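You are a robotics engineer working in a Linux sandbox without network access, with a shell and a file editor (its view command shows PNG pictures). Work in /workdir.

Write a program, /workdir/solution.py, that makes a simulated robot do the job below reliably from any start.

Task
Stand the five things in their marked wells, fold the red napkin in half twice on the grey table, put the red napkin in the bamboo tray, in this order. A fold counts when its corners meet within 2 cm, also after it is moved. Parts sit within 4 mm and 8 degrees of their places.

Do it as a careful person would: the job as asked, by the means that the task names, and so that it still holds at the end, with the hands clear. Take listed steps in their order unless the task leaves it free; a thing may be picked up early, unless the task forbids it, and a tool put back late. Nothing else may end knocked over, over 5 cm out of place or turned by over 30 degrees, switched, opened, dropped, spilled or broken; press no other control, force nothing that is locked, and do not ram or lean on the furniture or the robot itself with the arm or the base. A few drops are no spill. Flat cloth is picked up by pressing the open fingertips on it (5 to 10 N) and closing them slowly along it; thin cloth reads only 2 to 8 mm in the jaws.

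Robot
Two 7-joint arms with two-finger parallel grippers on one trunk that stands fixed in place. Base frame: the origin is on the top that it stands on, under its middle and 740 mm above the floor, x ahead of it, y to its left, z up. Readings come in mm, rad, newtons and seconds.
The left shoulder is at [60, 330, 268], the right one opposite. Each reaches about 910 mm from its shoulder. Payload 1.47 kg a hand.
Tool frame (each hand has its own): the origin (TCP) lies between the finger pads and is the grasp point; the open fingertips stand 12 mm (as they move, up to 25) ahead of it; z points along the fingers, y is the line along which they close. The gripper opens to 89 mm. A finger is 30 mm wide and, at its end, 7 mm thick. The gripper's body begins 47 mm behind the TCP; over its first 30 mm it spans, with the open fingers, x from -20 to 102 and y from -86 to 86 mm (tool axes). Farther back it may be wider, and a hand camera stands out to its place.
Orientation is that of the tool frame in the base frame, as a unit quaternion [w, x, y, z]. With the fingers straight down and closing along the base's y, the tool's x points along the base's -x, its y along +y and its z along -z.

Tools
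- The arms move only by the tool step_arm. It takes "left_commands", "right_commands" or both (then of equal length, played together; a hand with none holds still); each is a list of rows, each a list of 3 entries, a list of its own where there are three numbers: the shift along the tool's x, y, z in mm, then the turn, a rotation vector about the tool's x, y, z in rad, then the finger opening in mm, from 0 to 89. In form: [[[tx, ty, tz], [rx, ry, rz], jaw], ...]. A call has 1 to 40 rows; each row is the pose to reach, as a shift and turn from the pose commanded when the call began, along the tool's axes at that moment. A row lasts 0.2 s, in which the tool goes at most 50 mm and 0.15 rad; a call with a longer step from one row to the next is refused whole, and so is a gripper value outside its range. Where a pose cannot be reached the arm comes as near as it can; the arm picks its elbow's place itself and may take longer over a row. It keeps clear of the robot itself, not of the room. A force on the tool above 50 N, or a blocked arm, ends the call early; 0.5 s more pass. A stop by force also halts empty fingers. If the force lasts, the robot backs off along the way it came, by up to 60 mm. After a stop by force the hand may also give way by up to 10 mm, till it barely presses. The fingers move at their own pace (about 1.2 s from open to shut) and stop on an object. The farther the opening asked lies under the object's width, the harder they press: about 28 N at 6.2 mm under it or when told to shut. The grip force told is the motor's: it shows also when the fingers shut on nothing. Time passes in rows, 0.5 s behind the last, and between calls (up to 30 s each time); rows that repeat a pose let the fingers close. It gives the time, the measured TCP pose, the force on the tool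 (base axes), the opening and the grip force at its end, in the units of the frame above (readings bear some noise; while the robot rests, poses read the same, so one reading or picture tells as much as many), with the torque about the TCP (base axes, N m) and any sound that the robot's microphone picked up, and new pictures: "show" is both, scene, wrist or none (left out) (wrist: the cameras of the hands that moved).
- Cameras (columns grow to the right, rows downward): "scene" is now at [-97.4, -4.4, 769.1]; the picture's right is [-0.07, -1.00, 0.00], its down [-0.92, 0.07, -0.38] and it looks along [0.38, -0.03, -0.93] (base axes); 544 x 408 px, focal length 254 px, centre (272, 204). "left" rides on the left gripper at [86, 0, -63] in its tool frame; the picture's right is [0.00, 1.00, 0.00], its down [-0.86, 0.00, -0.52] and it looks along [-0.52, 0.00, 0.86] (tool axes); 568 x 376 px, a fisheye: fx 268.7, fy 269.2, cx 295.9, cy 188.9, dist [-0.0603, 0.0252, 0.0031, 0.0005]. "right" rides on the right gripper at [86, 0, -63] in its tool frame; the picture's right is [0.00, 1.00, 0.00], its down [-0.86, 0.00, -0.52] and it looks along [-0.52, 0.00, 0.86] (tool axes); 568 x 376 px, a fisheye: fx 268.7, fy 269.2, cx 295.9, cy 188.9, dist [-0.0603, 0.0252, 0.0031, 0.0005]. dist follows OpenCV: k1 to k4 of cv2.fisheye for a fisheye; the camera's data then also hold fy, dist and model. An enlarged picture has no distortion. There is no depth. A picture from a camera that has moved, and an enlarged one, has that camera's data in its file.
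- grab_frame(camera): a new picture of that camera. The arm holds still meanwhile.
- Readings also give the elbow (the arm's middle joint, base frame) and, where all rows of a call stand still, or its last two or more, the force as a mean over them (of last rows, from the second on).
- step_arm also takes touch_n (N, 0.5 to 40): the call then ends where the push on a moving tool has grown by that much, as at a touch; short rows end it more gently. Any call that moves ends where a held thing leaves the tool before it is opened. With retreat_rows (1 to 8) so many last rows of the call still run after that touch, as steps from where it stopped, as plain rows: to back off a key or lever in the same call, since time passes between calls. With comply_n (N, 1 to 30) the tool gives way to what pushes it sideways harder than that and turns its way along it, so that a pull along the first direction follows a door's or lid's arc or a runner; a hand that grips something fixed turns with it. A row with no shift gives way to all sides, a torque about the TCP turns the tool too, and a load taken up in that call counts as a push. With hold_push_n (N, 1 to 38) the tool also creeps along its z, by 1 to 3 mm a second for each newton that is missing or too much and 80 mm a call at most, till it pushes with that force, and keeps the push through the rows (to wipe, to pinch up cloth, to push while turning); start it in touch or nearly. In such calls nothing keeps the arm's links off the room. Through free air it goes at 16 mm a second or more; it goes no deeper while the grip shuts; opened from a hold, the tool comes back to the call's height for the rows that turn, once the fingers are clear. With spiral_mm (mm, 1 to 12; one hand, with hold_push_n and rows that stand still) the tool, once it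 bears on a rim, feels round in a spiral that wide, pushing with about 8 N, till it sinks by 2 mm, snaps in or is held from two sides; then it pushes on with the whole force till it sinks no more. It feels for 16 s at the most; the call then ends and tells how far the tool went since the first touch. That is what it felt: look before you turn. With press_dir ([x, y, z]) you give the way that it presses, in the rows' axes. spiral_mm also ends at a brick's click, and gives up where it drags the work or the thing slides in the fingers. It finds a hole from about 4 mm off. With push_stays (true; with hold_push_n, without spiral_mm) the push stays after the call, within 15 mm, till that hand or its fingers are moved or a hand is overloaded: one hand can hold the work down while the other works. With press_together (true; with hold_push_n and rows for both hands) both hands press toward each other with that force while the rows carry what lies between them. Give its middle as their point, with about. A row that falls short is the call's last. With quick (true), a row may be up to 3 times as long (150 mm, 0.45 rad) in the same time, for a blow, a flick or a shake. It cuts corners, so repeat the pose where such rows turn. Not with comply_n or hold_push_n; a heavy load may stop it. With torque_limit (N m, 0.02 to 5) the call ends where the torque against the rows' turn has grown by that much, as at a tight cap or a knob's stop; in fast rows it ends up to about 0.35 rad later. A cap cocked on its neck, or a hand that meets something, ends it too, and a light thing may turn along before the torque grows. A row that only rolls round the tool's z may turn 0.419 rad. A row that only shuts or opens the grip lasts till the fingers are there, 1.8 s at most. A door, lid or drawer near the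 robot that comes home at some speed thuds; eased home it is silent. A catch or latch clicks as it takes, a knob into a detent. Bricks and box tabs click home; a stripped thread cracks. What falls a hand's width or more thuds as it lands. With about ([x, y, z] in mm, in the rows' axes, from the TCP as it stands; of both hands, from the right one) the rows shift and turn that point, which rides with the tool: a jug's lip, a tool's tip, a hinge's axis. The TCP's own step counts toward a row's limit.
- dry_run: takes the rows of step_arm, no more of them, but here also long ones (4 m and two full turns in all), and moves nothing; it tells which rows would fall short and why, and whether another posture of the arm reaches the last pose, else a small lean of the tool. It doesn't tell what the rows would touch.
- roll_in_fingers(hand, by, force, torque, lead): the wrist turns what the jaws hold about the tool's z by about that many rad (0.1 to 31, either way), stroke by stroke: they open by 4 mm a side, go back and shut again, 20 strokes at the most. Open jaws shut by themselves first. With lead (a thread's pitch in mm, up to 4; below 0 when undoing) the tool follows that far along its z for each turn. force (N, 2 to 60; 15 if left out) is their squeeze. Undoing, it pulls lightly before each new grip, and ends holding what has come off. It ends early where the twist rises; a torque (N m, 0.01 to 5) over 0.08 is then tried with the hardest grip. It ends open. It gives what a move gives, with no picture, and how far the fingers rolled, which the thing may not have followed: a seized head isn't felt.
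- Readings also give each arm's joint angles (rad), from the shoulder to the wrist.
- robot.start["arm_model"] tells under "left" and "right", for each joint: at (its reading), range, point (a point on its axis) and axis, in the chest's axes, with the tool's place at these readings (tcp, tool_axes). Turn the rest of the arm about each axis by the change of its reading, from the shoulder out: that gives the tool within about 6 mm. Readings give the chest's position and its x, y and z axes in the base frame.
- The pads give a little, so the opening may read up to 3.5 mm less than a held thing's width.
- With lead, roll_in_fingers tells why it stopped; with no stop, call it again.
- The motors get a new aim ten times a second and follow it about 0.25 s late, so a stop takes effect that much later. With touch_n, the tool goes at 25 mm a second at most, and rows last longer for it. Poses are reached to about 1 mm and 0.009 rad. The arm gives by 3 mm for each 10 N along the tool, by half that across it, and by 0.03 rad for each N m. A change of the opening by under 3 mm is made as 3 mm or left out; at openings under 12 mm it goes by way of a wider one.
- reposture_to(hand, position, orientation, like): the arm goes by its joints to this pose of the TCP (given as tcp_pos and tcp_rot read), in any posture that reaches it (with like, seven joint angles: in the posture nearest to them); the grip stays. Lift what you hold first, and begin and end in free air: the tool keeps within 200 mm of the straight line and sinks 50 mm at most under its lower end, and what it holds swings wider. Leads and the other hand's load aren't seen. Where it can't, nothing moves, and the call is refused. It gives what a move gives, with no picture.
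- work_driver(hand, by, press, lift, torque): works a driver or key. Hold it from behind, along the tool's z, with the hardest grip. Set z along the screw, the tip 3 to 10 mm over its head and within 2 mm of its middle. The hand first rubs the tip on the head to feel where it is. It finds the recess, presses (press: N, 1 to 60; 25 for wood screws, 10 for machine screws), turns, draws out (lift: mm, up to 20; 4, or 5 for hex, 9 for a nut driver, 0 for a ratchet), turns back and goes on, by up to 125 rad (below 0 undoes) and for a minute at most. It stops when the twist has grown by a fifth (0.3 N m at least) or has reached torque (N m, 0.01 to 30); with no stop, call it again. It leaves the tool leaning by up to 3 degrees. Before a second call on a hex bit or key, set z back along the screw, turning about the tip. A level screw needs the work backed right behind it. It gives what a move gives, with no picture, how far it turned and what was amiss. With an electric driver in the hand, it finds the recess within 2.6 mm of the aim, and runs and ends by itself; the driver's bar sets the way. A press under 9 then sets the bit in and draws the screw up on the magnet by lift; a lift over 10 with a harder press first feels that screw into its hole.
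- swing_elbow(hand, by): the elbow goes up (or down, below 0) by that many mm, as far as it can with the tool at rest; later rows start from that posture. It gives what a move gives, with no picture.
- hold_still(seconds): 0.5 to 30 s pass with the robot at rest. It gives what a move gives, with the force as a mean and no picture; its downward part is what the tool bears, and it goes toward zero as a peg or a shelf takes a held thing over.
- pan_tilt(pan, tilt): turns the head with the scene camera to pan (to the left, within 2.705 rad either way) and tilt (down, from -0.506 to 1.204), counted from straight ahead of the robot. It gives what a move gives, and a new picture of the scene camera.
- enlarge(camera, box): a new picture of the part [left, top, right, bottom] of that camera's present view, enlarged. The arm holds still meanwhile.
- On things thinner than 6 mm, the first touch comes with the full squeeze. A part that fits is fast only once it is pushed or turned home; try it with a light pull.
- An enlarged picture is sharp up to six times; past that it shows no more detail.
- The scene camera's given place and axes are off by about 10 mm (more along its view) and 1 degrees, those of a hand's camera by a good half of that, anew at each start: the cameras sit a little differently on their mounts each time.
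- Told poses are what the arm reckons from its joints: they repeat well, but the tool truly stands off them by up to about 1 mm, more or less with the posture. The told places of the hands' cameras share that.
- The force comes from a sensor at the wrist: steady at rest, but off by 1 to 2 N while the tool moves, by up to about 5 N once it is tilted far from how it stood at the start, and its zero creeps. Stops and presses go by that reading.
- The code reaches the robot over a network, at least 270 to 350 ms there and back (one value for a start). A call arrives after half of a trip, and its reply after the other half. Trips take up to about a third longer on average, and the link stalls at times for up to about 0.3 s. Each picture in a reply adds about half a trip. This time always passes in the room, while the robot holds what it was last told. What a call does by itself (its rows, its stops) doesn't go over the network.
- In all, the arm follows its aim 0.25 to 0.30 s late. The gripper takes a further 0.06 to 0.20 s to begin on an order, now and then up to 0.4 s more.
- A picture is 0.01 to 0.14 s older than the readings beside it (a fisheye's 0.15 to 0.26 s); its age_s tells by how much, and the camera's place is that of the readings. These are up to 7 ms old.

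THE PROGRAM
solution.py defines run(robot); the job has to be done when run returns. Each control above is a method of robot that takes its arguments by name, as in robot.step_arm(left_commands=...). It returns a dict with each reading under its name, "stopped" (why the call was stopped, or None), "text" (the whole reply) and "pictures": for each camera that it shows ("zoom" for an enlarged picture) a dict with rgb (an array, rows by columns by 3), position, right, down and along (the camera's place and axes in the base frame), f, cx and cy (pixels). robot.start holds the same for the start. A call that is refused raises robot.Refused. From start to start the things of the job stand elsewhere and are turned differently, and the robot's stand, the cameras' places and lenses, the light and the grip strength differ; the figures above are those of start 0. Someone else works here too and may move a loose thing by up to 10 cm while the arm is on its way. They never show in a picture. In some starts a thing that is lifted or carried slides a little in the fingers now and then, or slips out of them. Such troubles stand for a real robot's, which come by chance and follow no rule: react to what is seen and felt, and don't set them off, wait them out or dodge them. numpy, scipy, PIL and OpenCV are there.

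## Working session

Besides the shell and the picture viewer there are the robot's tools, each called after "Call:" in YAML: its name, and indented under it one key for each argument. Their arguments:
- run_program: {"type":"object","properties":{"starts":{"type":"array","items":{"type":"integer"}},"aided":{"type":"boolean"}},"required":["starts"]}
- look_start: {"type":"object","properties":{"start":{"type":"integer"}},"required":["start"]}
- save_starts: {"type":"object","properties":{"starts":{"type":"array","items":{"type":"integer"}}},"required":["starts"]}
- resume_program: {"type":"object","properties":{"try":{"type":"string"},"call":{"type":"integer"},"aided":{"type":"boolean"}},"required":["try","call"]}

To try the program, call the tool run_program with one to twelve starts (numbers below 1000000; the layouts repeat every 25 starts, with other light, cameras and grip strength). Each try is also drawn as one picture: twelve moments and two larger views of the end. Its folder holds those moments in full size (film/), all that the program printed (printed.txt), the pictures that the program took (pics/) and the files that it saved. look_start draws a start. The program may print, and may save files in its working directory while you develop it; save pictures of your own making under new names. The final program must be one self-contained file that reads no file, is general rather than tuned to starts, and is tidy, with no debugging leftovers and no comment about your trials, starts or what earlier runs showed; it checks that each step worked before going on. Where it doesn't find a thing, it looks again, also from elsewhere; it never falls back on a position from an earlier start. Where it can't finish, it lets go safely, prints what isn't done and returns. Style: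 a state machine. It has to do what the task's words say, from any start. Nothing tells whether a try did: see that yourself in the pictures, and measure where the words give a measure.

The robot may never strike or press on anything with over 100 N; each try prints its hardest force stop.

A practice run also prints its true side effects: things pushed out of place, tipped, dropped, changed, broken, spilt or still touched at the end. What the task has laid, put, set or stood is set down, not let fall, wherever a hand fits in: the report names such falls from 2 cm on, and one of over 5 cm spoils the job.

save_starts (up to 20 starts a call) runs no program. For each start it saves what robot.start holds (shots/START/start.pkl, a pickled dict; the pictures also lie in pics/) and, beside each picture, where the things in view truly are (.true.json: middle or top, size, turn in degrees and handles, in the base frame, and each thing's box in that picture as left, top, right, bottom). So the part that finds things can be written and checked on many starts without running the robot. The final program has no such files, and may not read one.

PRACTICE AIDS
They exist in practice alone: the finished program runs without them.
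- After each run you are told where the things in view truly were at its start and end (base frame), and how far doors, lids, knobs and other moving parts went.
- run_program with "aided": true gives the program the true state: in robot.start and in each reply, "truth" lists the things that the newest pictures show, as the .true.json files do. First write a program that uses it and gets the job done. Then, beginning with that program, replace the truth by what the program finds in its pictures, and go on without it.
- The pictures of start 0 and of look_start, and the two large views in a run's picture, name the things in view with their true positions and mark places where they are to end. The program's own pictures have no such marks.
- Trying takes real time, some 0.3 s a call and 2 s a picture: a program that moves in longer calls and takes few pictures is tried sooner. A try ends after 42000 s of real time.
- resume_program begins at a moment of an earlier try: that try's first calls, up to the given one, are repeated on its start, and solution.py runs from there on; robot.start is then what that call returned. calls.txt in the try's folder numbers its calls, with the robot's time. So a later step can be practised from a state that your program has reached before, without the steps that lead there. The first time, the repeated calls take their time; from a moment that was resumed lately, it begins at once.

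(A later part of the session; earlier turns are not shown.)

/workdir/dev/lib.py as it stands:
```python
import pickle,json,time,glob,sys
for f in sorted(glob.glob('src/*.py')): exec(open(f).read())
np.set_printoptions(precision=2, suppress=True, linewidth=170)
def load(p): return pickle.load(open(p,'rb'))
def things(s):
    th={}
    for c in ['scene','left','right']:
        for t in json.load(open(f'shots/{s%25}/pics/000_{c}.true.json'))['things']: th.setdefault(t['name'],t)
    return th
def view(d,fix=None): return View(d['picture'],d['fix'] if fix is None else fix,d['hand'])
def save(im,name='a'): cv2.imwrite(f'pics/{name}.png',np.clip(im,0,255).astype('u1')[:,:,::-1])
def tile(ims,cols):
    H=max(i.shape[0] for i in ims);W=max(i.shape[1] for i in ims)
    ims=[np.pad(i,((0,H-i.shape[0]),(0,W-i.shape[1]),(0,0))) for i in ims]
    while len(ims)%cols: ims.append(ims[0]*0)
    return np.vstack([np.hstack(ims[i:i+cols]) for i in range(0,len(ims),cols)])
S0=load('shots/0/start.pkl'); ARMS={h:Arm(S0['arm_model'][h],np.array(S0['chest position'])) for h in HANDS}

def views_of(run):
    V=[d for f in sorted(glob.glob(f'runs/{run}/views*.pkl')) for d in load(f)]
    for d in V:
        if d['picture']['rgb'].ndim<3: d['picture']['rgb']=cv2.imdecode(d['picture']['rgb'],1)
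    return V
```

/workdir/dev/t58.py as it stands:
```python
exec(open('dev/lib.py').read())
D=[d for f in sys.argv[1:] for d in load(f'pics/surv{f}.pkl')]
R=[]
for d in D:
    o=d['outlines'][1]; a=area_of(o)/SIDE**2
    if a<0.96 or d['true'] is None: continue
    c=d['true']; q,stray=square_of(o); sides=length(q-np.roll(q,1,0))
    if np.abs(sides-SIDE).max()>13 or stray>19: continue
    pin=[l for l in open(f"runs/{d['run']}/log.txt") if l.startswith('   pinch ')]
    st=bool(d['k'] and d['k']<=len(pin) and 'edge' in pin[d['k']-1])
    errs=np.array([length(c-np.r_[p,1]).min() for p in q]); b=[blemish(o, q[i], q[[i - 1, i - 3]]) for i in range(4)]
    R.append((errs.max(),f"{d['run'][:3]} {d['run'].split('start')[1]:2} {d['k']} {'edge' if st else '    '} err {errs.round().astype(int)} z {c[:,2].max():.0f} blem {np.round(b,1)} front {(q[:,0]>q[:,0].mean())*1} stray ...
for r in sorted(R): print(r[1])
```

View /workdir/pics/a.png

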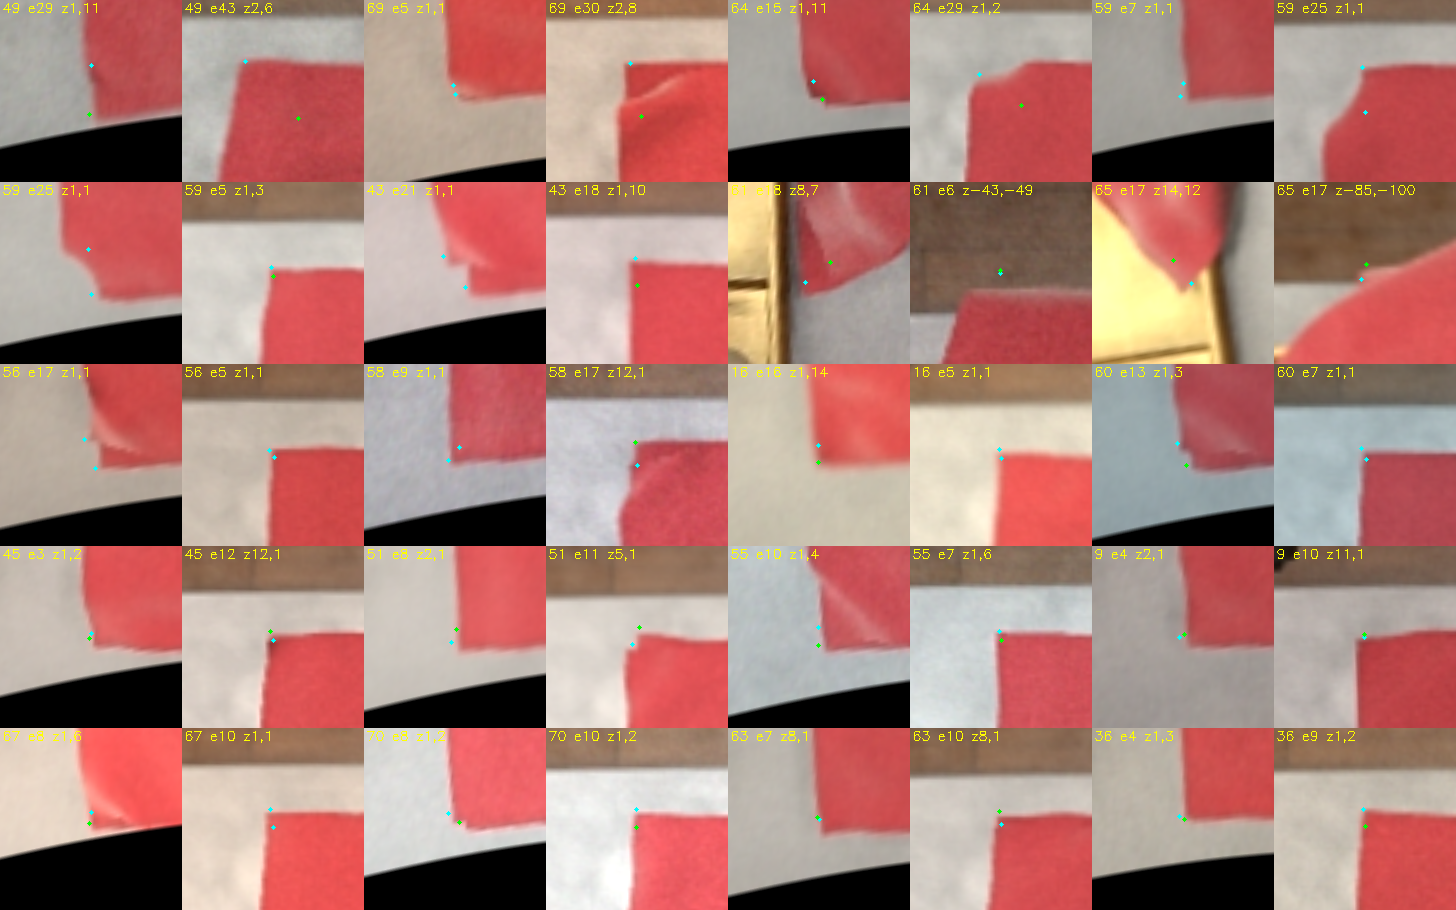

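```bash
cd /workdir && for r in 062_start58 060_start45 064_start64 064_start69 064_start63; do echo == $r; awk '/STATE fold_once/{p=1} p' runs/$r/log.txt | grep -E "STATE (fold|slide|turn|stow|check)|TRUE|scooped \[" | grep -v SNAP | cut -c1-150 | head -24; done; python3 dev/t58.py 058 060 062 064
```

```text
== 062_start58
STATE fold_once 752.7 call 344
   TRUE [[475, 62, 1], [141, 62, 1], [134, 68, 1], [462, 61, 12]] 0.5 top 15.0 max 341.0
STATE slide_out 817.3 call 366
   TRUE [[524, 62, -9], [193, 63, 1], [187, 68, 1], [514, 60, 12]] 0.5 top 12.0 max 337.0
STATE fold_again 858.2 call 380
   scooped [2.8, 2.0]
   TRUE [[196, 65, 7], [195, 62, 1], [190, 67, 2], [201, 61, 3]] 0.26 top 18.0 max 13.0
STATE turn_round 920.6 call 407
   TRUE [[382, -56, 7], [381, -52, 1], [388, -54, 2], [376, -54, 3]] 0.26 top 18.0 max 12.0
STATE slide_out 948.9 call 419
   TRUE [[511, -71, 5], [513, -66, -1], [518, -72, 0], [508, -66, 2]] 0.27 top 18.0 max 12.0
STATE slide_out 1000.1 call 435
   TRUE [[521, -72, 2], [521, -67, -9], [526, -73, -8], [517, -67, -1]] 0.26 top 18.0 max 13.0
STATE stow 1040.1 call 449
   scooped [2.8, 4.0]
STATE check_tray 1085.5 call 471
   TRUE [[417, 170, 13], [418, 172, 6], [425, 171, 7], [414, 175, 8]] 0.26 top 22.0 max 12.0
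== 060_start45
STATE fold_once 691.7 call 320
   TRUE [[475, 64, 1], [140, 66, 1], [143, 65, 2], [470, 62, 12]] 0.5 top 15.0 max 335.0
STATE slide_out 756.0 call 339
   TRUE [[515, 66, -8], [182, 53, 1], [186, 50, 2], [513, 64, 11]] 0.52 top 12.0 max 333.0
STATE slide_out 796.6 call 353
   TRUE [[517, 68, -10], [185, 52, 1], [188, 49, 2], [517, 65, 10]] 0.51 top 12.0 max 333.0
STATE fold_again 836.7 call 367
   scooped [2.3, 2.0]
   TRUE [[185, 58, 6], [177, 51, 1], [182, 49, 2], [176, 54, 1]] 0.26 top 15.0 max 12.0
STATE slide_out 892.9 call 394
   TRUE [[372, 78, 6], [363, 73, 1], [367, 70, 2], [362, 76, 1]] 0.27 top 9.0 max 11.0
STATE stow 938.2 call 408
   scooped [12.1, 3.2]
   TRUE [[371, 77, 5], [360, 70, 1], [365, 68, 2], [360, 73, 1]] 0.27 top 9.0 max 14.0
STATE stow 990.9 call 434
   scooped [12.1, 3.2]
   TRUE [[370, 74, 5], [359, 67, 1], [364, 65, 2], [358, 70, 1]] 0.26 top 9.0 max 14.0
STATE stow 1043.7 call 460
   scooped [12.1, 4.3]
   TRUE [[370, 74, 5], [359, 66, 1], [364, 64, 2], [358, 69, 1]] 0.26 top 9.0 max 14.0
STATE stow 1097.8 call 486
   scooped [12.1, 3.2]
STATE check_tray 1141.8 call 508
   TRUE [[252, 320, 7], [253, 316, 6], [257, 254, 6], [249, 251, 6]] 0.26 top 38.0 max 69.0
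== 064_start64
STATE fold_once 496.4 call 250
   TRUE [[463, 14, 2], [446, -9, 1], [133, 7, 1], [143, 12, 11]] 0.51 top 19.0 max 330.0
STATE slide_out 565.6 call 271
   TRUE [[518, 31, -11], [504, 12, 0], [191, 32, 1], [203, 37, 12]] 0.5 top 19.0 max 327.0
STATE fold_again 606.5 call 285
   scooped [3.2, 2.0]
   TRUE [[187, 37, 19], [213, 27, 13], [184, 33, 1], [195, 40, 10]] 0.27 top 21.0 max 32.0
STATE turn_round 662.8 call 312
   TRUE [[349, -102, 19], [322, -95, 13], [352, -97, 1], [342, -105, 11]] 0.26 top 21.0 max 32.0
STATE slide_out 690.2 call 324
   TRUE [[524, -114, 9], [493, -103, 13], [521, -107, -5], [514, -118, 4]] 0.26 top 21.0 max 34.0
STATE slide_out 736.3 call 339
   TRUE [[527, -114, 6], [497, -103, 13], [524, -107, -7], [517, -118, 3]] 0.26 top 21.0 max 34.0
STATE stow 774.1 call 353
   scooped [4.0, 4.0]
STATE check_tray 817.6 call 375
   TRUE [[420, 122, 15], [389, 133, 19], [418, 129, 6], [413, 118, 9]] 0.25 top 29.0 max 33.0
== 064_start69
STATE fold_once 519.0 call 256
   TRUE [[473, 64, 8], [138, 63, 1], [143, 64, 1], [444, 58, 2]] 0.5 top 19.0 max 335.0
STATE slide_out 588.8 call 279
   TRUE [[520, 64, -16], [191, 76, 1], [196, 76, 1], [505, 50, 0]] 0.5 top 9.0 max 330.0
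STATE slide_out 629.1 call 293
   TRUE [[505, 62, -32], [198, 75, 1], [202, 76, 1], [505, 53, -8]] 0.49 top 9.0 max 309.0
STATE fold_again 667.6 call 307
   scooped [3.2, 2.0]
   TRUE [[216, 71, 24], [199, 78, 1], [202, 79, 1], [217, 62, 7]] 0.24 top 24.0 max 29.0
STATE turn_round 725.2 call 334
   TRUE [[361, -65, 22], [380, -66, 1], [378, -67, 2], [358, -54, 9]] 0.26 top 22.0 max 28.0
STATE slide_out 754.1 call 346
   TRUE [[518, -65, 15], [519, -70, -18], [518, -69, -15], [516, -57, 11]] 0.25 top 15.0 max 33.0
STATE stow 799.4 call 360
   scooped [3.2, 3.6]
STATE check_tray 842.9 call 382
   TRUE [[405, 177, 23], [420, 171, 6], [419, 173, 7], [402, 186, 17]] 0.27 top 23.0 max 26.0
== 064_start63
STATE fold_once 509.3 call 243
   TRUE [[477, 65, 1], [140, 65, 1], [139, 64, 8], [470, 64, 8]] 0.5 top 13.0 max 338.0
STATE slide_out 567.0 call 262
   TRUE [[523, 65, -14], [190, 67, 1], [190, 66, 8], [522, 63, 1]] 0.49 top 8.0 max 334.0
STATE slide_out 607.3 call 276
   TRUE [[514, 64, -29], [197, 68, 1], [197, 66, 8], [524, 62, -14]] 0.48 top 8.0 max 328.0
STATE fold_again 647.4 call 290
   scooped [2.4, 2.0]
   TRUE [[189, 69, 8], [196, 70, 1], [197, 69, 5], [180, 66, 1]] 0.27 top 21.0 max 18.0
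STATE turn_round 707.4 call 317
   TRUE [[358, -68, 7], [353, -70, 1], [352, -70, 5], [367, -63, 1]] 0.27 top 21.0 max 17.0
STATE slide_out 736.0 call 329
   TRUE [[505, -72, 4], [499, -71, 1], [498, -71, 2], [513, -68, -6]] 0.27 top 21.0 max 17.0
STATE slide_out 783.3 call 344
   TRUE [[516, -73, 2], [510, -74, 0], [509, -73, 1], [522, -70, -8]] 0.27 top 21.0 max 16.0
STATE stow 822.4 call 358
   scooped [3.1, 2.0]
   TRUE [[523, -73, -2], [513, -73, -6], [514, -72, -1], [525, -70, -15]] 0.26 top 21.0 max 18.0
STATE stow 876.2 call 384
   scooped [3.7, 12.9]
   TRUE [[529, -71, -14], [517, -71, -12], [519, -70, -8], [525, -66, -26]] 0.26 top 19.0 max 19.0
STATE slide_out 930.3 call 410
   TRUE [[524, -76, -3], [512, -75, -3], [512, -75, -1], [524, -70, -16]] 0.26 top 18.0 max 20.0
STATE stow 971.5 call 424
064 60 2 edge err [4 5 2 4] z 2 blem [4.3 4.7 5.  3.4] front [0 1 1 0] stray 4.6 side 4 OPEN
060 36 1      err [7 4 4 3] z 4 blem [3.6 2.6 4.1 2.8] front [0 0 1 1] stray 3.4 side 4 OPEN
062 56 2 edge err [5 6 7 3] z 1 blem [2.9 4.9 9.1 3.9] front [0 1 1 0] stray 8.4 side 2 OPEN
064 68 2 edge err [3 3 4 7] z 1 blem [ 2.7  5.5  3.7 10.6] front [0 0 1 1] stray 7.5 side 4 OPEN
060 43 2 edge err [5 7 5 5] z 6 blem [3.  3.9 7.3 4. ] front [0 1 1 0] stray 7.2 side 5 OPEN
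062 55 2 edge err [5 8 7 6] z 3 blem [3.  1.9 3.6 9.3] front [0 0 1 1] stray 8.8 side 5 OPEN
064 61 2 edge err [6 8 6 4] z 4 blem [2.7 1.9 4.2 3.1] front [0 0 1 1] stray 4.2 side 4 OPEN
060 43 3 edge err [8 7 3 4] z 6 blem [3.  3.1 6.7 3.7] front [0 1 1 0] stray 6.4 side 6 OPEN
060 37 4 edge err [8 8 2 7] z 1 blem [4.4 7.2 5.3 4.4] front [0 1 1 0] stray 7.1 side 4 OPEN
058 13 4 edge err [4 7 8 4] z 4 blem [ 2.9  3.7  6.4 10.1] front [0 0 1 1] stray 10.1 side 5 OPEN
062 52 3      err [9 2 2 6] z 1 blem [7.6 3.7 3.3 3.8] front [0 1 1 0] stray 7.6 side 6 OPEN
060 36 5 edge err [9 8 3 8] z 3 blem [3.2 5.5 3.2 4.9] front [0 1 1 0] stray 5.2 side 4 OPEN
064 59 8 edge err [9 7 3 3] z 3 blem [4.  5.1 4.1 3.2] front [0 1 1 0] stray 5.1 side 5 OPEN
058 19 5 edge err [9 4 5 5] z 5 blem [5.  7.3 6.5 5.1] front [0 1 1 0] stray 6.6 side 7 OPEN
062 47 8 edge err [6 9 7 3] z 2 blem [2.7 2.6 6.1 3.8] front [0 0 1 1] stray 5.8 side 5 OPEN
062 54 4      err [9 6 4 2] z 1 blem [5.5 4.2 3.5 5.5] front [0 1 1 0] stray 4.4 side 6 OPEN
058 13 5 edge err [3 9 8 4] z 4 blem [5.4 5.1 5.6 6.6] front [0 0 1 1] stray 6.4 side 4 OPEN
064 62 3 edge err [10  8  3  8] z 2 blem [5.  7.  6.4 3.6] front [0 1 1 0] stray 6.6 side 5 OPEN
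064 67 2 edge err [10  4  6  5] z 6 blem [7.4 4.8 4.2 3.5] front [0 1 1 0] stray 5.5 side 8 OPEN
060 41 6 edge err [ 8 11  7  4] z 1 blem [4.  4.3 6.3 7.4] front [0 0 1 1] stray 6.9 side 5 OPEN
058 0  4 edge err [ 7 11  4  6] z 7 blem [4.1 4.6 2.4 2.8] front [0 1 1 0] stray 4.2 side 5 OPEN
064 59 5 edge err [ 6 11  7  3] z 1 blem [4.5 5.3 4.9 4.7] front [0 0 1 1] stray 5.2 side 3 OPEN
060 37 3 edge err [ 9 12 10  2] z 1 blem [3.3 7.1 9.  5. ] front [0 0 1 1] stray 8.8 side 8 OPEN
064 63 3 edge err [10  9 12  2] z 7 blem [4.9 4.6 6.9 4.6] front [0 0 1 1] stray 6.5 side 4 OPEN
064 70 3 edge err [12  5  2  6] z 1 blem [5.8 4.3 2.8 3.6] front [0 1 1 0] stray 5.6 side 3 OPEN
062 48 8 edge err [12  8  2  6] z 1 blem [6.2 7.3 4.6 5.4] front [0 1 1 0] stray 7.2 side 4 OPEN
060 42 6 edge err [ 9 12  6  3] z 8 blem [6.4 5.5 4.5 3.6] front [0 0 1 1] stray 5.4 side 5 OPEN
060 45 6 edge err [ 2  8 13  6] z 11 blem [5.8 3.9 6.  9.4] front [0 0 1 1] stray 8.9 side 4 OPEN
062 51 3      err [ 8  3  5 13] z 5 blem [5.5 3.4 3.9 7. ] front [0 1 1 0] stray 6.9 side 7 OPEN
058 9  5 edge err [ 6 12 14  1] z 11 blem [4.6 5.3 4.7 7. ] front [0 0 1 1] stray 6.3 side 3 OPEN
064 65 4 edge err [ 6 14  9  5] z 2 blem [5.  6.6 6.4 3.9] front [0 0 1 1] stray 6.3 side 5 OPEN
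060 45 5 edge err [14  8  4  3] z 10 blem [6.8 8.8 7.1 2.2] front [0 1 1 0] stray 8.7 side 7 OPEN
064 65 7 edge err [ 6 15  8  4] z 3 blem [8.  6.  5.8 3.1] front [0 0 1 1] stray 7.3 side 6 OPEN
062 49 7 edge err [11 15 15  3] z 11 blem [8.9 5.2 9.9 4.5] front [0 1 1 0] stray 9.6 side 6 
058 16 5 edge err [ 8  7 15  8] z 12 blem [3.1 5.9 6.8 2.3] front [0 1 1 0] stray 6.5 side 10 OPEN
058 17 5 edge err [15 12  4  3] z 9 blem [ 6.6 11.4  8.5  5. ] front [0 1 1 0] stray 10.8 side 5 OPEN
060 41 5 edge err [16 12  3 10] z 2 blem [ 9.4 10.1  4.4  3.1] front [0 1 1 0] stray 9.8 side 9 
060 39 6 edge err [10  8 16  5] z 12 blem [ 4.8  3.9 11.2  3. ] front [0 1 1 0] stray 10.6 side 4 OPEN
062 53 7 edge err [10  4 16  3] z 11 blem [ 5.5  4.3 12.5  3.9] front [0 1 1 0] stray 11.2 side 2 OPEN
064 64 3 edge err [ 8 10 16  7] z 12 blem [4.6 9.7 9.6 6.7] front [0 1 1 0] stray 9.4 side 6 OPEN
060 39 7 edge err [10  9 17  6] z 12 blem [ 4.6  4.5 11.4  4.2] front [0 1 1 0] stray 11.0 side 5 OPEN
062 49 2 edge err [ 9  5 17  3] z 11 blem [ 6.9  4.6 11.1  3.8] front [0 1 1 0] stray 11.0 side 4 OPEN
060 38 3 edge err [ 6  3 18  9] z 10 blem [ 6.8  4.8 11.9  7.2] front [0 1 1 0] stray 11.4 side 8 OPEN
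060 38 4 edge err [ 2  3  5 18] z 10 blem [ 2.8  2.3  4.9 11.6] front [0 0 1 1] stray 11.1 side 7 OPEN
062 58 7 edge err [11  5 18  5] z 13 blem [ 6.1  4.5 10.9  4.3] front [0 1 1 0] stray 10.7 side 1 OPEN
060 38 5 edge err [ 4  2  4 19] z 10 blem [ 3.1  3.3  4.7 11.9] front [0 0 1 1] stray 11.9 side 3 OPEN
060 45 4      err [14  4  0 19] z 8 blem [ 9.1  4.7  4.  10.2] front [0 1 1 0] stray 9.6 side 7 
062 49 3 edge err [20  8  7  2] z 1 blem [15.8  5.9  6.9  5. ] front [0 0 1 1] stray 15.8 side 5 
064 61 11 edge err [19 11 20  1] z 2 blem [12.3  6.  15.5  3.8] front [0 0 1 1] stray 14.9 side 4 
062 58 6 edge err [ 3  5 21  6] z 14 blem [ 4.5  2.8 11.9  7.1] front [0 0 1 1] stray 11.3 side 8 OPEN
064 61 9 edge err [21  7 13  4] z 7 blem [12.2  2.4 11.   6.3] front [0 0 1 1] stray 11.9 side 6 
062 48 5      err [12  6  5 22] z 1 blem [ 6.4  4.   2.2 13.9] front [0 1 1 0] stray 13.4 side 9 
064 69 3 edge err [22  6  6  1] z 2 blem [7.9 4.2 5.7 4.7] front [0 0 1 1] stray 7.4 side 7 OPEN
058 23 4 edge err [23  8  3  5] z 16 blem [11.   5.8 16.1  5.6] front [0 1 1 0] stray 12.0 side 10 
062 49 4      err [ 4 24  6  2] z 3 blem [ 3.3 16.9  6.1  4. ] front [0 0 1 1] stray 16.1 side 4 
064 61 10 edge err [ 8 28  3  3] z 2 blem [ 2.9 15.   2.8  5.8] front [0 0 1 1] stray 13.8 side 5 
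058 17 4 edge err [28  2  3 11] z 9 blem [9.3 3.8 5.1 5.1] front [0 1 1 0] stray 9.3 side 6 
064 61 8      err [ 8 28  3  7] z 18 blem [ 3.7 12.3  3.3  2.9] front [0 1 1 0] stray 12.2 side 8 
064 70 2 edge err [ 5 28  4  2] z 1 blem [3.1 7.5 4.5 5.6] front [0 0 1 1] stray 7.4 side 12 
058 23 3 edge err [10 29  8  7] z 22 blem [ 4.4 10.1 14.9  3.8] front [0 1 1 0] stray 14.3 side 5 
062 48 7 edge err [ 6 29  7  3] z 1 blem [ 3.8 12.1  4.3  3.2] front [0 0 1 1] stray 7.2 side 5 
062 47 6      err [36 10  6  7] z 4 blem [13.3  7.   2.8  4.2] front [0 1 1 0] stray 11.7 side 10 
```

```bash
cd /workdir && python3 - <<'E'
exec(open('dev/lib.py').read())
print(things(0)['red napkin'])
E
grep -l "SNAP hang" runs/*/log.txt | head; grep -h "SNAP" runs/0[345]*/log.txt | awk '{print $2}' | sort | uniq -c; ls runs/064_start59 runs/064_start59/film | head -40; cat dev/spy2.py
```

```text
{'name': 'red napkin', 'centre': [321.0, -45.0, 18.0], 'corners': [[440.0, 3.0, 11.0], [289.0, 75.0, 1.0], [240.0, -80.0, 1.0], [430.0, -140.0, 3.0]], 'top_z': 53.0, 'own_corners': [[302.0, -93.0, 1.0], [224.0, -34.0, 17.0], [289.0, 75.0, 1.0], [430.0, -140.0, 3.0]], 'lies_open': 0.32, 'box': [236, 137, 296, 193]}
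      2 down
      2 laid
      3 scooped
runs/064_start59:
calls.log
calls.txt
film
film.png
log.txt
pics
printed.txt
solution.py
views.pkl
views1.pkl

runs/064_start59/film:
00_0s.png
01_39s.png
02_76s.png
03_115s.png
04_172s.png
05_245s.png
06_394s.png
07_548s.png
08_731s.png
09_862s.png
10_1019s.png
11_1176s.png
# dev: a scene picture of the hanging napkin
_feel3 = Rig.feel
def _feel4(self, goals, *a):
    r = _feel3(self, goals, *a)
    if getattr(self, 'tag', '') == 'spread' and self.measured('right')[0][0] > 490:
        p = self.robot.pan_tilt(pan=-0.1, tilt=0.8)['pictures']['scene']
        v = self.robot.enlarge(camera='scene', box=[202, 120, 342, 260])['pictures']['zoom']
        VIEWS.append(dict(picture=dict(v, rgb=cv2.imencode('.png', np.asarray(v['rgb'], np.uint8))[1]), n=self.robot.n, tag='hang'))
    return r
Rig.feel = _feel4
```

```bash
cd /workdir && python3 - <<'E'
import re,glob
for d in sorted(glob.glob('runs/06[24]_*')):
    L=open(d+'/log.txt').read().split('\n'); C={int(l.split()[0]):l for l in open(d+'/calls.log') if l[0].isdigit()}
    for i,l in enumerate(L):
        if l.startswith('STATE fold_once'):
            n=int(l.split()[-1]); m=next((int(x.split()[-1]) for x in L[i+1:] if x.startswith('STATE')),n+30)
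            ks=[k for k in range(n+1,m+1) if k in C and 'step_arm' in C[k] and '|l' in C[k] and '|r' in C[k]]
            k0=next((k for k in ks if 'hold_push' in C[k]),None)
            if k0 is None: continue
            print(d[5:])
            for k in [k for k in ks if k>=k0][:5]: print('    ',re.sub(r"step_arm \{'left_commands': (\d+).*?t=[\d.]+",r'\1',C[k]).strip()[:200])
E
```

```text
062_start47
     393 21 |l [329.4, 76.6, 25.9] F[-0.7, -0.4, 4.3] gap 1.9 gf 27.8 |r [331.7, -223.6, 25.7] F[0.3, 1.0, 5.4] gap 1.9 gf 23.1 None
     394 1 |l [327.9, 76.9, 37.6] F[-0.6, -0.2, 0.1] gap 1.9 gf 27.7 |r [330.1, -224.2, 37.6] F[0.8, 0.0, 0.0] gap 1.9 gf 23.8 None
     395 23 |l [161.4, 100.5, 190.7] F[-0.4, -0.2, 0.0] gap 1.9 gf 27.6 |r [456.0, 106.2, 192.5] F[0.4, 0.1, -0.2] gap 1.9 gf 23.0 None
     396 14 |l [160.8, -94.4, 34.1] F[-0.6, 0.0, 0.5] gap 1.9 gf 27.8 |r [455.6, -93.7, 35.3] F[0.4, 0.8, -0.1] gap 1.9 gf 23.0 None
     397 1 |l [160.3, -94.2, 34.3] F[-0.7, 0.1, 0.7] gap 25.9 gf 0.0 |r [455.6, -94.0, 35.3] F[0.5, 0.6, -0.3] gap 25.9 gf 0.0 None
062_start48
     384 21 |l [323.8, 74.9, 25.6] F[0.8, -0.1, 6.1] gap 1.9 gf 15.7 |r [320.3, -225.6, 25.9] F[-0.3, -1.1, 7.2] gap 1.9 gf 27.5 None
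     385 1 |l [323.0, 76.0, 36.6] F[0.2, 0.2, 0.1] gap 1.9 gf 15.9 |r [318.6, -226.4, 36.6] F[0.0, -0.4, -0.2] gap 1.9 gf 28.3 None
     386 23 |l [161.3, 100.6, 190.6] F[0.4, -0.1, 0.2] gap 1.9 gf 16.1 |r [456.7, 106.1, 191.5] F[0.2, -0.8, -0.6] gap 1.9 gf 28.0 None
     387 14 |l [159.2, -94.1, 33.9] F[0.0, 0.4, 0.7] gap 1.9 gf 15.3 |r [456.6, -94.6, 35.0] F[0.6, -0.5, -0.1] gap 1.9 gf 28.0 None
     388 1 |l [158.8, -94.1, 34.1] F[0.3, 0.0, 0.6] gap 25.9 gf 0.0 |r [456.7, -94.4, 35.0] F[0.5, -0.5, 0.1] gap 25.9 gf 0.0 None
062_start49
     351 21 |l [327.0, 67.9, 25.8] F[-1.2, 0.2, 8.0] gap 2.1 gf 28.1 |r [317.1, -232.3, 25.8] F[-0.8, -0.6, 6.8] gap 2.1 gf 27.7 None
     352 1 |l [325.5, 69.2, 36.6] F[0.1, -0.9, -0.3] gap 2.1 gf 28.1 |r [315.2, -233.1, 37.6] F[-0.1, 0.8, 0.4] gap 2.1 gf 27.7 None
     353 23 |l [161.2, 101.0, 191.3] F[-0.4, -0.3, -0.4] gap 2.1 gf 28.3 |r [457.3, 106.4, 192.1] F[0.4, -0.1, -0.3] gap 2.1 gf 28.1 None
     354 14 |l [159.1, -94.5, 35.2] F[-0.2, -0.3, 0.1] gap 2.1 gf 28.1 |r [456.7, -94.1, 34.6] F[0.6, -0.5, 0.0] gap 2.1 gf 28.1 None
     355 1 |l [159.2, -94.1, 35.2] F[-0.3, -0.4, -0.1] gap 25.9 gf 0.0 |r [456.7, -93.8, 34.8] F[0.4, -0.8, 0.4] gap 25.9 gf 0.2 None
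062_start51
     277 21 |l [307.0, 74.3, 26.0] F[0.4, 0.1, 4.0] gap 2.0 gf 28.5 |r [297.4, -223.6, 25.7] F[-0.1, -0.9, 5.9] gap 2.0 gf 27.6 None
     278 1 |l [306.1, 75.2, 37.2] F[0.2, -0.1, 0.4] gap 2.0 gf 28.0 |r [295.2, -223.7, 37.4] F[-0.1, -0.5, 0.2] gap 2.0 gf 28.3 None
     279 23 |l [162.9, 100.5, 190.1] F[0.4, 0.0, 0.3] gap 2.0 gf 28.3 |r [455.7, 105.7, 192.2] F[0.0, 0.3, 0.0] gap 2.0 gf 27.9 None
     280 14 |l [160.7, -94.3, 33.4] F[0.3, -0.3, 0.4] gap 2.0 gf 27.6 |r [456.1, -94.5, 35.1] F[-0.2, 0.2, 0.5] gap 2.0 gf 27.9 None
     281 1 |l [160.4, -93.9, 33.5] F[0.1, -0.2, 0.3] gap 26.0 gf 0.0 |r [456.0, -94.4, 35.0] F[-0.3, 0.5, 0.4] gap 26.0 gf 0.0 None
062_start52
     257 21 |l [309.9, 72.2, 25.9] F[1.1, 0.5, 6.3] gap 2.0 gf 25.6 |r [303.6, -226.9, 26.1] F[-1.9, 0.9, 8.6] gap 2.0 gf 18.8 None
     258 1 |l [308.3, 74.2, 37.1] F[0.3, 0.1, -0.1] gap 2.0 gf 25.8 |r [302.5, -226.7, 37.7] F[0.1, 0.1, -0.2] gap 2.0 gf 18.3 None
     259 23 |l [161.8, 100.5, 190.8] F[0.2, 0.5, -0.1] gap 2.0 gf 26.1 |r [456.7, 106.4, 192.5] F[-0.2, 0.4, 0.1] gap 2.0 gf 18.4 None
     260 14 |l [159.9, -95.0, 35.0] F[-0.3, 0.4, 0.0] gap 2.0 gf 26.7 |r [456.0, -94.3, 35.7] F[0.6, 0.8, -0.5] gap 2.0 gf 18.5 None
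     261 1 |l [160.0, -94.9, 35.0] F[-0.5, 0.2, -0.1] gap 26.0 gf 0.1 |r [456.0, -94.1, 35.8] F[0.4, 0.6, -0.4] gap 26.0 gf 0.1 None
062_start54
     286 21 |l [329.0, 80.6, 26.0] F[-0.6, -0.5, 5.1] gap 1.9 gf 28.0 |r [294.3, -213.4, 26.0] F[-2.3, -1.1, 7.3] gap 1.9 gf 28.2 None
     287 1 |l [327.8, 81.4, 37.6] F[-0.1, 0.0, 1.2] gap 1.9 gf 27.4 |r [292.3, -214.7, 37.0] F[-1.2, 0.0, -0.5] gap 1.9 gf 27.9 None
     288 23 |l [163.2, 100.6, 190.5] F[-0.6, 0.0, 1.7] gap 1.9 gf 28.3 |r [454.6, 105.6, 192.1] F[-1.5, 0.1, -0.4] gap 1.9 gf 28.2 None
     289 14 |l [161.9, -94.0, 34.3] F[-1.2, 0.2, 1.2] gap 1.9 gf 27.9 |r [454.5, -94.1, 35.2] F[-1.3, -0.2, -0.1] gap 1.9 gf 27.7 None
     290 1 |l [161.5, -94.3, 34.0] F[-1.2, 0.1, 1.3] gap 25.9 gf 0.0 |r [454.1, -94.9, 34.6] F[-1.1, 0.1, -0.1] gap 25.9 gf 0.0 None
062_start55
     226 21 |l [331.5, 78.5, 25.7] F[-0.4, 0.9, 6.6] gap 2.1 gf 21.1 |r [335.5, -219.4, 25.9] F[0.1, -0.5, 5.3] gap 2.1 gf 21.0 None
     227 1 |l [329.2, 80.3, 36.3] F[0.5, 0.3, 0.0] gap 2.1 gf 22.0 |r [333.3, -220.3, 37.9] F[-0.6, -0.4, 0.0] gap 2.1 gf 20.4 None
     228 23 |l [162.3, 100.9, 191.3] F[0.2, 0.5, 0.3] gap 2.1 gf 21.0 |r [455.3, 106.2, 191.9] F[-0.5, 0.0, 0.0] gap 2.1 gf 21.0 None
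     229 14 |l [160.4, -94.3, 34.6] F[0.2, 1.0, -0.3] gap 2.1 gf 21.2 |r [455.3, -94.1, 34.5] F[-0.3, 0.3, 0.3] gap 2.1 gf 20.5 None
     230 1 |l [160.3, -94.0, 34.2] F[-0.1, 1.1, -0.2] gap 26.0 gf 0.0 |r [455.7, -94.5, 34.7] F[-0.1, -0.2, 0.3] gap 26.0 gf 0.0 None
062_start56
     228 21 |l [329.2, 78.7, 26.0] F[0.6, 0.8, 6.1] gap 2.0 gf 25.8 |r [321.7, -219.6, 26.4] F[-1.0, -0.7, 3.4] gap 2.0 gf 26.2 None
     229 1 |l [327.0, 79.7, 36.4] F[0.1, 0.2, 0.0] gap 2.0 gf 25.9 |r [320.6, -220.4, 37.2] F[-0.4, -0.5, 0.0] gap 2.0 gf 25.9 None
     230 23 |l [162.8, 100.8, 190.6] F[0.2, 0.1, -0.6] gap 2.0 gf 26.4 |r [455.8, 106.0, 191.0] F[-0.5, -0.7, 0.0] gap 2.0 gf 25.6 None
     231 14 |l [160.7, -94.1, 33.6] F[0.2, 0.3, -0.3] gap 2.0 gf 25.8 |r [455.4, -94.1, 33.7] F[-0.5, -0.4, -0.4] gap 2.0 gf 26.2 None
     232 1 |l [160.4, -94.0, 33.9] F[0.0, 0.3, -0.2] gap 26.0 gf 0.0 |r [455.7, -94.2, 33.9] F[-0.3, -0.3, -0.5] gap 26.0 gf 0.2 None
062_start58
     356 21 |l [182.1, -69.6, 25.5] F[0.1, -0.2, 7.1] gap 2.0 gf 27.2 |r [481.4, -78.0, 26.2] F[-0.2, -0.5, 7.3] gap 2.0 gf 19.1 None
     357 1 |l [182.0, -67.8, 35.7] F[0.1, -0.2, -0.8] gap 2.0 gf 27.0 |r [479.4, -78.6, 36.5] F[0.6, 0.0, -0.1] gap 2.0 gf 18.4 None
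     358 15 |l [163.0, 101.5, 190.4] F[0.2, -0.1, -0.5] gap 2.0 gf 26.9 |r [454.9, 106.0, 191.4] F[0.4, -0.1, -0.5] gap 2.0 gf 18.8 None
     359 14 |l [160.6, -93.9, 33.8] F[0.2, -0.1, -0.8] gap 2.0 gf 27.2 |r [455.2, -94.3, 34.0] F[0.7, 0.1, 0.0] gap 2.0 gf 18.5 None
     360 1 |l [160.6, -94.0, 33.7] F[0.1, -0.1, -0.6] gap 26.0 gf 0.0 |r [455.2, -94.2, 34.1] F[0.6, 0.1, 0.0] gap 26.0 gf 0.1 None
064_start59
     314 21 |l [325.7, 73.6, 25.9] F[-0.4, 0.3, 4.9] gap 1.9 gf 27.9 |r [330.3, -224.6, 26.3] F[0.9, 0.6, 4.0] gap 1.9 gf 28.2 None
     315 1 |l [325.1, 74.9, 37.7] F[-0.1, -0.3, -0.3] gap 1.9 gf 28.2 |r [328.9, -225.0, 37.7] F[0.6, -0.6, 0.2] gap 1.9 gf 28.1 None
     316 23 |l [162.3, 100.6, 191.0] F[-0.1, 0.2, 0.2] gap 1.9 gf 27.7 |r [455.0, 106.3, 191.3] F[0.9, 0.2, 0.3] gap 1.9 gf 27.9 None
     317 14 |l [160.5, -94.4, 34.5] F[-0.7, 0.3, 0.8] gap 1.9 gf 28.2 |r [455.2, -94.0, 34.2] F[0.8, 0.1, -0.7] gap 1.9 gf 28.4 None
     318 1 |l [160.4, -94.3, 34.6] F[-0.7, 0.2, 0.7] gap 25.8 gf 0.1 |r [455.2, -93.9, 34.1] F[0.7, 0.2, -0.4] gap 25.8 gf 0.0 None
064_start59
     392 21 |l [331.8, 84.6, 26.1] F[0.3, -0.4, 4.6] gap 1.9 gf 28.2 |r [320.9, -216.2, 26.3] F[0.6, 0.9, 3.1] gap 1.9 gf 20.9 None
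     393 1 |l [330.0, 85.5, 38.0] F[-0.2, 0.0, 0.2] gap 1.9 gf 27.4 |r [320.3, -216.1, 37.9] F[0.1, 0.3, -0.2] gap 1.9 gf 20.4 None
     394 23 |l [161.5, 101.2, 190.8] F[-0.2, -0.3, 0.3] gap 1.9 gf 27.8 |r [456.1, 105.9, 190.9] F[0.5, -0.1, -0.4] gap 1.9 gf 19.9 None
     395 14 |l [159.5, -94.5, 34.2] F[-0.3, 0.1, 0.6] gap 1.9 gf 28.3 |r [456.6, -94.4, 33.4] F[0.8, 0.3, -0.1] gap 1.9 gf 20.0 None
     396 1 |l [159.3, -94.2, 34.3] F[-0.4, 0.1, 0.5] gap 25.8 gf 0.1 |r [456.6, -94.5, 34.5] F[0.7, 0.2, -0.2] gap 25.8 gf 0.1 None
064_start60
     233 21 |l [330.1, 72.8, 26.4] F[-0.1, -0.3, 5.4] gap 5.5 gf 3.8 |r [309.0, -226.0, 26.0] F[-0.6, 0.5, 5.0] gap 2.1 gf 14.2 None
     234 1 |l [328.9, 72.9, 37.3] F[0.3, -0.1, 0.2] gap 2.1 gf 20.5 |r [309.0, -226.6, 38.7] F[-0.4, 0.3, 0.3] gap 2.1 gf 14.6 None
     235 23 |l [162.1, 101.0, 190.8] F[0.1, 0.1, -0.3] gap 2.1 gf 21.2 |r [455.3, 106.5, 192.5] F[-0.4, 0.4, 0.1] gap 2.1 gf 15.1 None
     236 14 |l [159.8, -93.6, 34.3] F[-0.1, 0.4, -0.3] gap 2.1 gf 21.3 |r [455.9, -94.6, 35.1] F[2.0, 0.8, -0.3] gap 2.1 gf 14.4 None
     237 1 |l [159.8, -93.6, 34.2] F[0.0, 0.4, -0.4] gap 26.0 gf 0.0 |r [455.8, -94.5, 35.0] F[1.9, 0.7, -0.4] gap 26.0 gf 0.0 None
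064_start61
     369 21 |l [329.6, 32.1, 25.7] F[-0.4, -0.4, 6.8] gap 2.0 gf 27.9 |r [335.7, -266.7, 25.9] F[-0.3, 0.0, 4.2] gap 2.0 gf 27.8 None
     370 1 |l [327.9, 31.2, 36.5] F[0.3, 0.0, 0.6] gap 2.0 gf 28.4 |r [334.3, -266.5, 36.8] F[-0.6, 0.3, -0.2] gap 2.0 gf 28.0 None
     371 23 |l [160.8, 58.4, 191.7] F[0.5, 0.4, 0.6] gap 2.0 gf 27.9 |r [455.5, 60.2, 190.9] F[-0.2, 0.2, -0.3] gap 2.0 gf 29.0 None
     372 14 |l [159.9, -139.1, 34.9] F[1.1, 0.2, 0.7] gap 2.0 gf 28.0 |r [455.0, -139.7, 34.5] F[-0.5, 0.4, -0.2] gap 2.0 gf 28.1 None
     373 1 |l [159.8, -139.1, 35.1] F[1.1, 0.2, 0.9] gap 25.8 gf 0.1 |r [455.0, -139.6, 34.3] F[-0.6, 0.3, -0.1] gap 25.8 gf 0.0 None
064_start62
     301 21 |l [330.5, 79.1, 25.6] F[0.6, 0.8, 6.4] gap 2.0 gf 28.2 |r [327.7, -220.4, 26.2] F[0.1, 1.2, 5.2] gap 2.0 gf 27.8 None
     302 1 |l [329.0, 78.9, 37.4] F[0.3, 0.8, 0.2] gap 2.0 gf 27.6 |r [327.2, -220.8, 37.4] F[0.3, 0.0, 0.2] gap 2.0 gf 27.6 None
     303 23 |l [162.0, 101.2, 191.2] F[0.3, 0.5, 0.3] gap 2.0 gf 28.1 |r [455.8, 106.2, 191.6] F[0.2, 0.0, 0.3] gap 2.0 gf 28.1 None
     304 14 |l [160.4, -94.5, 34.6] F[-0.3, 0.6, 0.2] gap 2.0 gf 28.2 |r [456.0, -94.1, 34.1] F[0.5, 0.0, 0.5] gap 2.0 gf 28.1 None
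     305 1 |l [160.0, -94.2, 34.7] F[0.0, 0.5, 0.5] gap 25.8 gf 0.0 |r [456.4, -94.2, 34.3] F[0.6, 0.0, 0.5] gap 25.8 gf 0.0 None
064_start63
     252 21 |l [324.8, 82.6, 26.1] F[-0.8, 0.6, 6.8] gap 2.0 gf 19.4 |r [329.0, -216.5, 25.9] F[0.4, -0.8, 5.7] gap 2.0 gf 23.0 None
     253 1 |l [322.9, 83.8, 37.2] F[-0.1, 0.3, 0.2] gap 2.0 gf 19.6 |r [327.3, -216.8, 37.3] F[0.3, 0.2, 0.3] gap 2.0 gf 23.1 None
     254 23 |l [162.2, 100.6, 190.9] F[-0.3, 0.0, 0.4] gap 2.0 gf 18.8 |r [455.9, 106.4, 191.6] F[0.2, -0.2, 0.4] gap 2.0 gf 22.7 None
     255 14 |l [158.7, -93.5, 35.4] F[-0.6, 0.2, 0.1] gap 2.0 gf 19.6 |r [455.9, -94.0, 34.8] F[0.1, -0.2, 0.6] gap 2.0 gf 22.8 None
     256 1 |l [159.1, -94.3, 35.4] F[-0.9, 0.2, -0.2] gap 25.8 gf 0.1 |r [456.0, -94.0, 34.8] F[0.2, -0.3, 0.6] gap 25.8 gf 0.1 None
064_start64
     261 21 |l [336.7, 35.3, 26.2] F[0.1, -0.1, 5.4] gap 2.0 gf 28.4 |r [328.1, -261.4, 25.6] F[-1.4, -2.0, 11.9] gap 2.0 gf 27.7 None
     262 1 |l [335.5, 36.7, 36.6] F[0.1, 0.1, -0.5] gap 2.0 gf 27.7 |r [326.2, -261.9, 36.9] F[0.5, 0.1, -0.4] gap 2.0 gf 27.9 None
     263 22 |l [161.2, 58.2, 191.1] F[0.0, 0.4, -0.8] gap 2.0 gf 28.5 |r [455.3, 60.1, 193.5] F[0.3, -0.2, -0.4] gap 2.0 gf 28.0 None
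     264 14 |l [160.4, -140.4, 34.5] F[-0.1, 0.2, 0.8] gap 2.0 gf 27.6 |r [455.7, -140.6, 36.4] F[1.1, -0.6, -0.6] gap 2.0 gf 27.4 None
     265 1 |l [160.6, -140.2, 34.6] F[-0.1, -0.1, 0.2] gap 26.0 gf 0.1 |r [455.8, -140.6, 36.5] F[1.1, -0.6, -0.7] gap 26.0 gf 0.0 None
064_start65
     283 21 |l [315.1, 29.9, 26.2] F[1.9, -0.1, 5.9] gap 1.9 gf 14.8 |r [320.4, -270.7, 25.8] F[-0.5, -1.1, 5.5] gap 1.9 gf 15.3 None
     284 1 |l [313.1, 31.0, 37.0] F[1.0, -0.1, 0.2] gap 1.9 gf 14.9 |r [319.4, -270.9, 37.3] F[-0.2, -0.4, -0.2] gap 1.9 gf 15.1 None
     285 23 |l [160.3, 58.5, 191.5] F[1.0, 0.0, 0.1] gap 1.9 gf 14.5 |r [456.5, 60.1, 191.9] F[-0.3, -0.2, -0.2] gap 1.9 gf 15.5 None
     286 14 |l [159.6, -139.4, 34.0] F[0.5, 0.1, 0.2] gap 1.9 gf 14.9 |r [456.7, -141.0, 34.6] F[-1.2, 1.1, -0.3] gap 1.9 gf 15.2 None
     287 1 |l [158.2, -140.1, 34.4] F[0.5, 0.0, 0.2] gap 25.9 gf 0.0 |r [456.6, -140.8, 34.5] F[-1.2, 1.1, -0.3] gap 25.9 gf 0.0 None
064_start65
     366 21 |l [322.6, 43.8, 26.2] F[0.2, -0.4, 6.1] gap 1.9 gf 28.1 |r [327.0, -258.7, 25.7] F[-2.0, 0.7, 10.1] gap 1.9 gf 27.4 None
     367 1 |l [320.7, 43.6, 36.7] F[0.7, -0.3, -0.1] gap 1.9 gf 28.2 |r [325.3, -258.9, 37.3] F[-0.1, -0.2, -0.2] gap 1.9 gf 28.6 None
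     368 23 |l [158.6, 58.4, 191.4] F[0.7, -0.1, -0.1] gap 1.9 gf 28.1 |r [457.3, 59.7, 193.6] F[-0.2, -0.2, -0.1] gap 1.9 gf 27.6 None
     369 14 |l [158.1, -140.0, 34.7] F[0.3, -0.6, 0.5] gap 1.9 gf 27.9 |r [457.0, -140.5, 36.1] F[-1.2, 1.2, -0.6] gap 1.9 gf 27.8 None
     370 1 |l [158.4, -139.9, 34.3] F[0.2, -0.3, 0.1] gap 25.9 gf 0.0 |r [456.7, -140.3, 36.4] F[-1.3, 1.0, -0.4] gap 25.9 gf 0.0 None
064_start67
     241 21 |l [330.8, 69.3, 26.1] F[-0.3, -0.7, 5.7] gap 3.8 gf 19.1 |r [318.9, -228.3, 25.9] F[-2.0, -0.6, 9.6] gap 2.6 gf 10.3 None
     242 1 |l [329.4, 70.8, 36.2] F[0.2, -0.4, -0.9] gap 1.9 gf 14.0 |r [318.0, -228.8, 37.5] F[0.2, 0.0, 0.2] gap 2.6 gf 10.5 None
     243 23 |l [162.6, 101.3, 189.9] F[0.4, 0.6, -0.7] gap 1.9 gf 13.5 |r [456.0, 106.3, 192.9] F[-0.5, -0.2, 0.1] gap 2.6 gf 10.9 None
     244 14 |l [160.3, -95.0, 33.7] F[0.3, 1.5, -0.4] gap 1.9 gf 13.4 |r [456.6, -94.2, 36.0] F[-0.3, -0.6, 0.2] gap 2.6 gf 11.0 None
     245 1 |l [160.3, -94.7, 33.7] F[0.5, 1.5, -0.5] gap 25.9 gf 0.1 |r [456.3, -94.3, 35.7] F[-0.1, -0.2, 0.1] gap 26.2 gf 0.1 None
064_start68
     221 21 |l [331.5, 84.1, 25.9] F[-0.5, 0.7, 5.1] gap 1.9 gf 21.2 |r [340.3, -215.5, 26.2] F[-0.5, 0.6, 5.4] gap 1.9 gf 21.1 None
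     222 1 |l [329.7, 84.8, 37.1] F[-1.0, 0.5, -0.7] gap 1.9 gf 20.6 |r [338.6, -215.7, 38.4] F[0.0, -0.1, 0.0] gap 1.9 gf 21.0 None
     223 21 |l [161.6, 100.7, 191.4] F[-0.6, 0.2, -0.4] gap 1.9 gf 21.1 |r [456.6, 106.3, 192.2] F[-0.1, -0.1, 0.0] gap 1.9 gf 20.8 None
     224 14 |l [159.8, -94.5, 34.4] F[-0.8, 0.0, -0.3] gap 1.9 gf 20.5 |r [456.4, -94.5, 34.9] F[0.6, -0.1, -0.9] gap 1.9 gf 20.7 None
     225 1 |l [159.7, -94.3, 34.5] F[-0.7, 0.3, -0.1] gap 25.9 gf 0.0 |r [456.2, -94.4, 34.9] F[0.7, -0.1, -1.0] gap 25.9 gf 0.2 None
064_start69
     269 21 |l [176.5, -68.8, 25.8] F[0.9, 0.2, 6.0] gap 2.0 gf 27.6 |r [474.2, -52.4, 25.8] F[-0.9, 0.5, 6.2] gap 2.0 gf 27.8 None
     270 1 |l [176.0, -67.0, 36.5] F[0.0, -0.5, -0.2] gap 2.0 gf 27.3 |r [473.1, -53.3, 36.1] F[-0.3, 0.3, 0.0] gap 2.0 gf 28.1 None
     271 14 |l [163.1, 101.4, 191.2] F[0.1, -0.6, 0.1] gap 2.0 gf 27.8 |r [455.0, 106.3, 191.0] F[-0.5, 0.3, -0.4] gap 2.0 gf 27.8 None
     272 14 |l [161.7, -94.9, 34.3] F[0.5, 0.3, 1.3] gap 2.0 gf 27.7 |r [454.5, -94.7, 34.1] F[-0.4, 0.7, 0.5] gap 2.0 gf 27.3 None
     273 1 |l [161.3, -94.3, 34.2] F[0.5, 0.2, 1.3] gap 26.0 gf 0.1 |r [454.5, -95.2, 34.0] F[-0.5, 0.4, 0.5] gap 26.0 gf 0.0 None
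064_start70
     250 21 |l [324.2, 71.0, 26.0] F[0.6, -0.9, 4.7] gap 1.9 gf 27.9 |r [315.7, -229.8, 26.1] F[-1.2, 1.0, 9.0] gap 1.9 gf 27.7 None
     251 1 |l [322.8, 72.5, 36.0] F[-0.2, 0.0, -0.5] gap 1.9 gf 28.0 |r [314.3, -229.9, 37.6] F[0.4, -0.3, 0.2] gap 1.9 gf 27.9 None
     252 23 |l [161.7, 101.0, 190.1] F[0.1, 0.1, -0.8] gap 1.9 gf 28.1 |r [457.1, 105.9, 193.1] F[-0.1, -0.2, 0.3] gap 1.9 gf 27.5 None
     253 14 |l [158.8, -94.2, 34.0] F[-0.4, 0.1, -0.5] gap 1.9 gf 28.1 |r [456.9, -94.7, 36.3] F[0.1, -0.3, 0.4] gap 1.9 gf 28.0 None
     254 1 |l [158.9, -93.9, 34.0] F[-0.4, 0.0, -0.5] gap 25.9 gf 0.0 |r [457.0, -94.5, 36.4] F[-0.3, -0.3, 0.6] gap 25.9 gf 0.1 None
```

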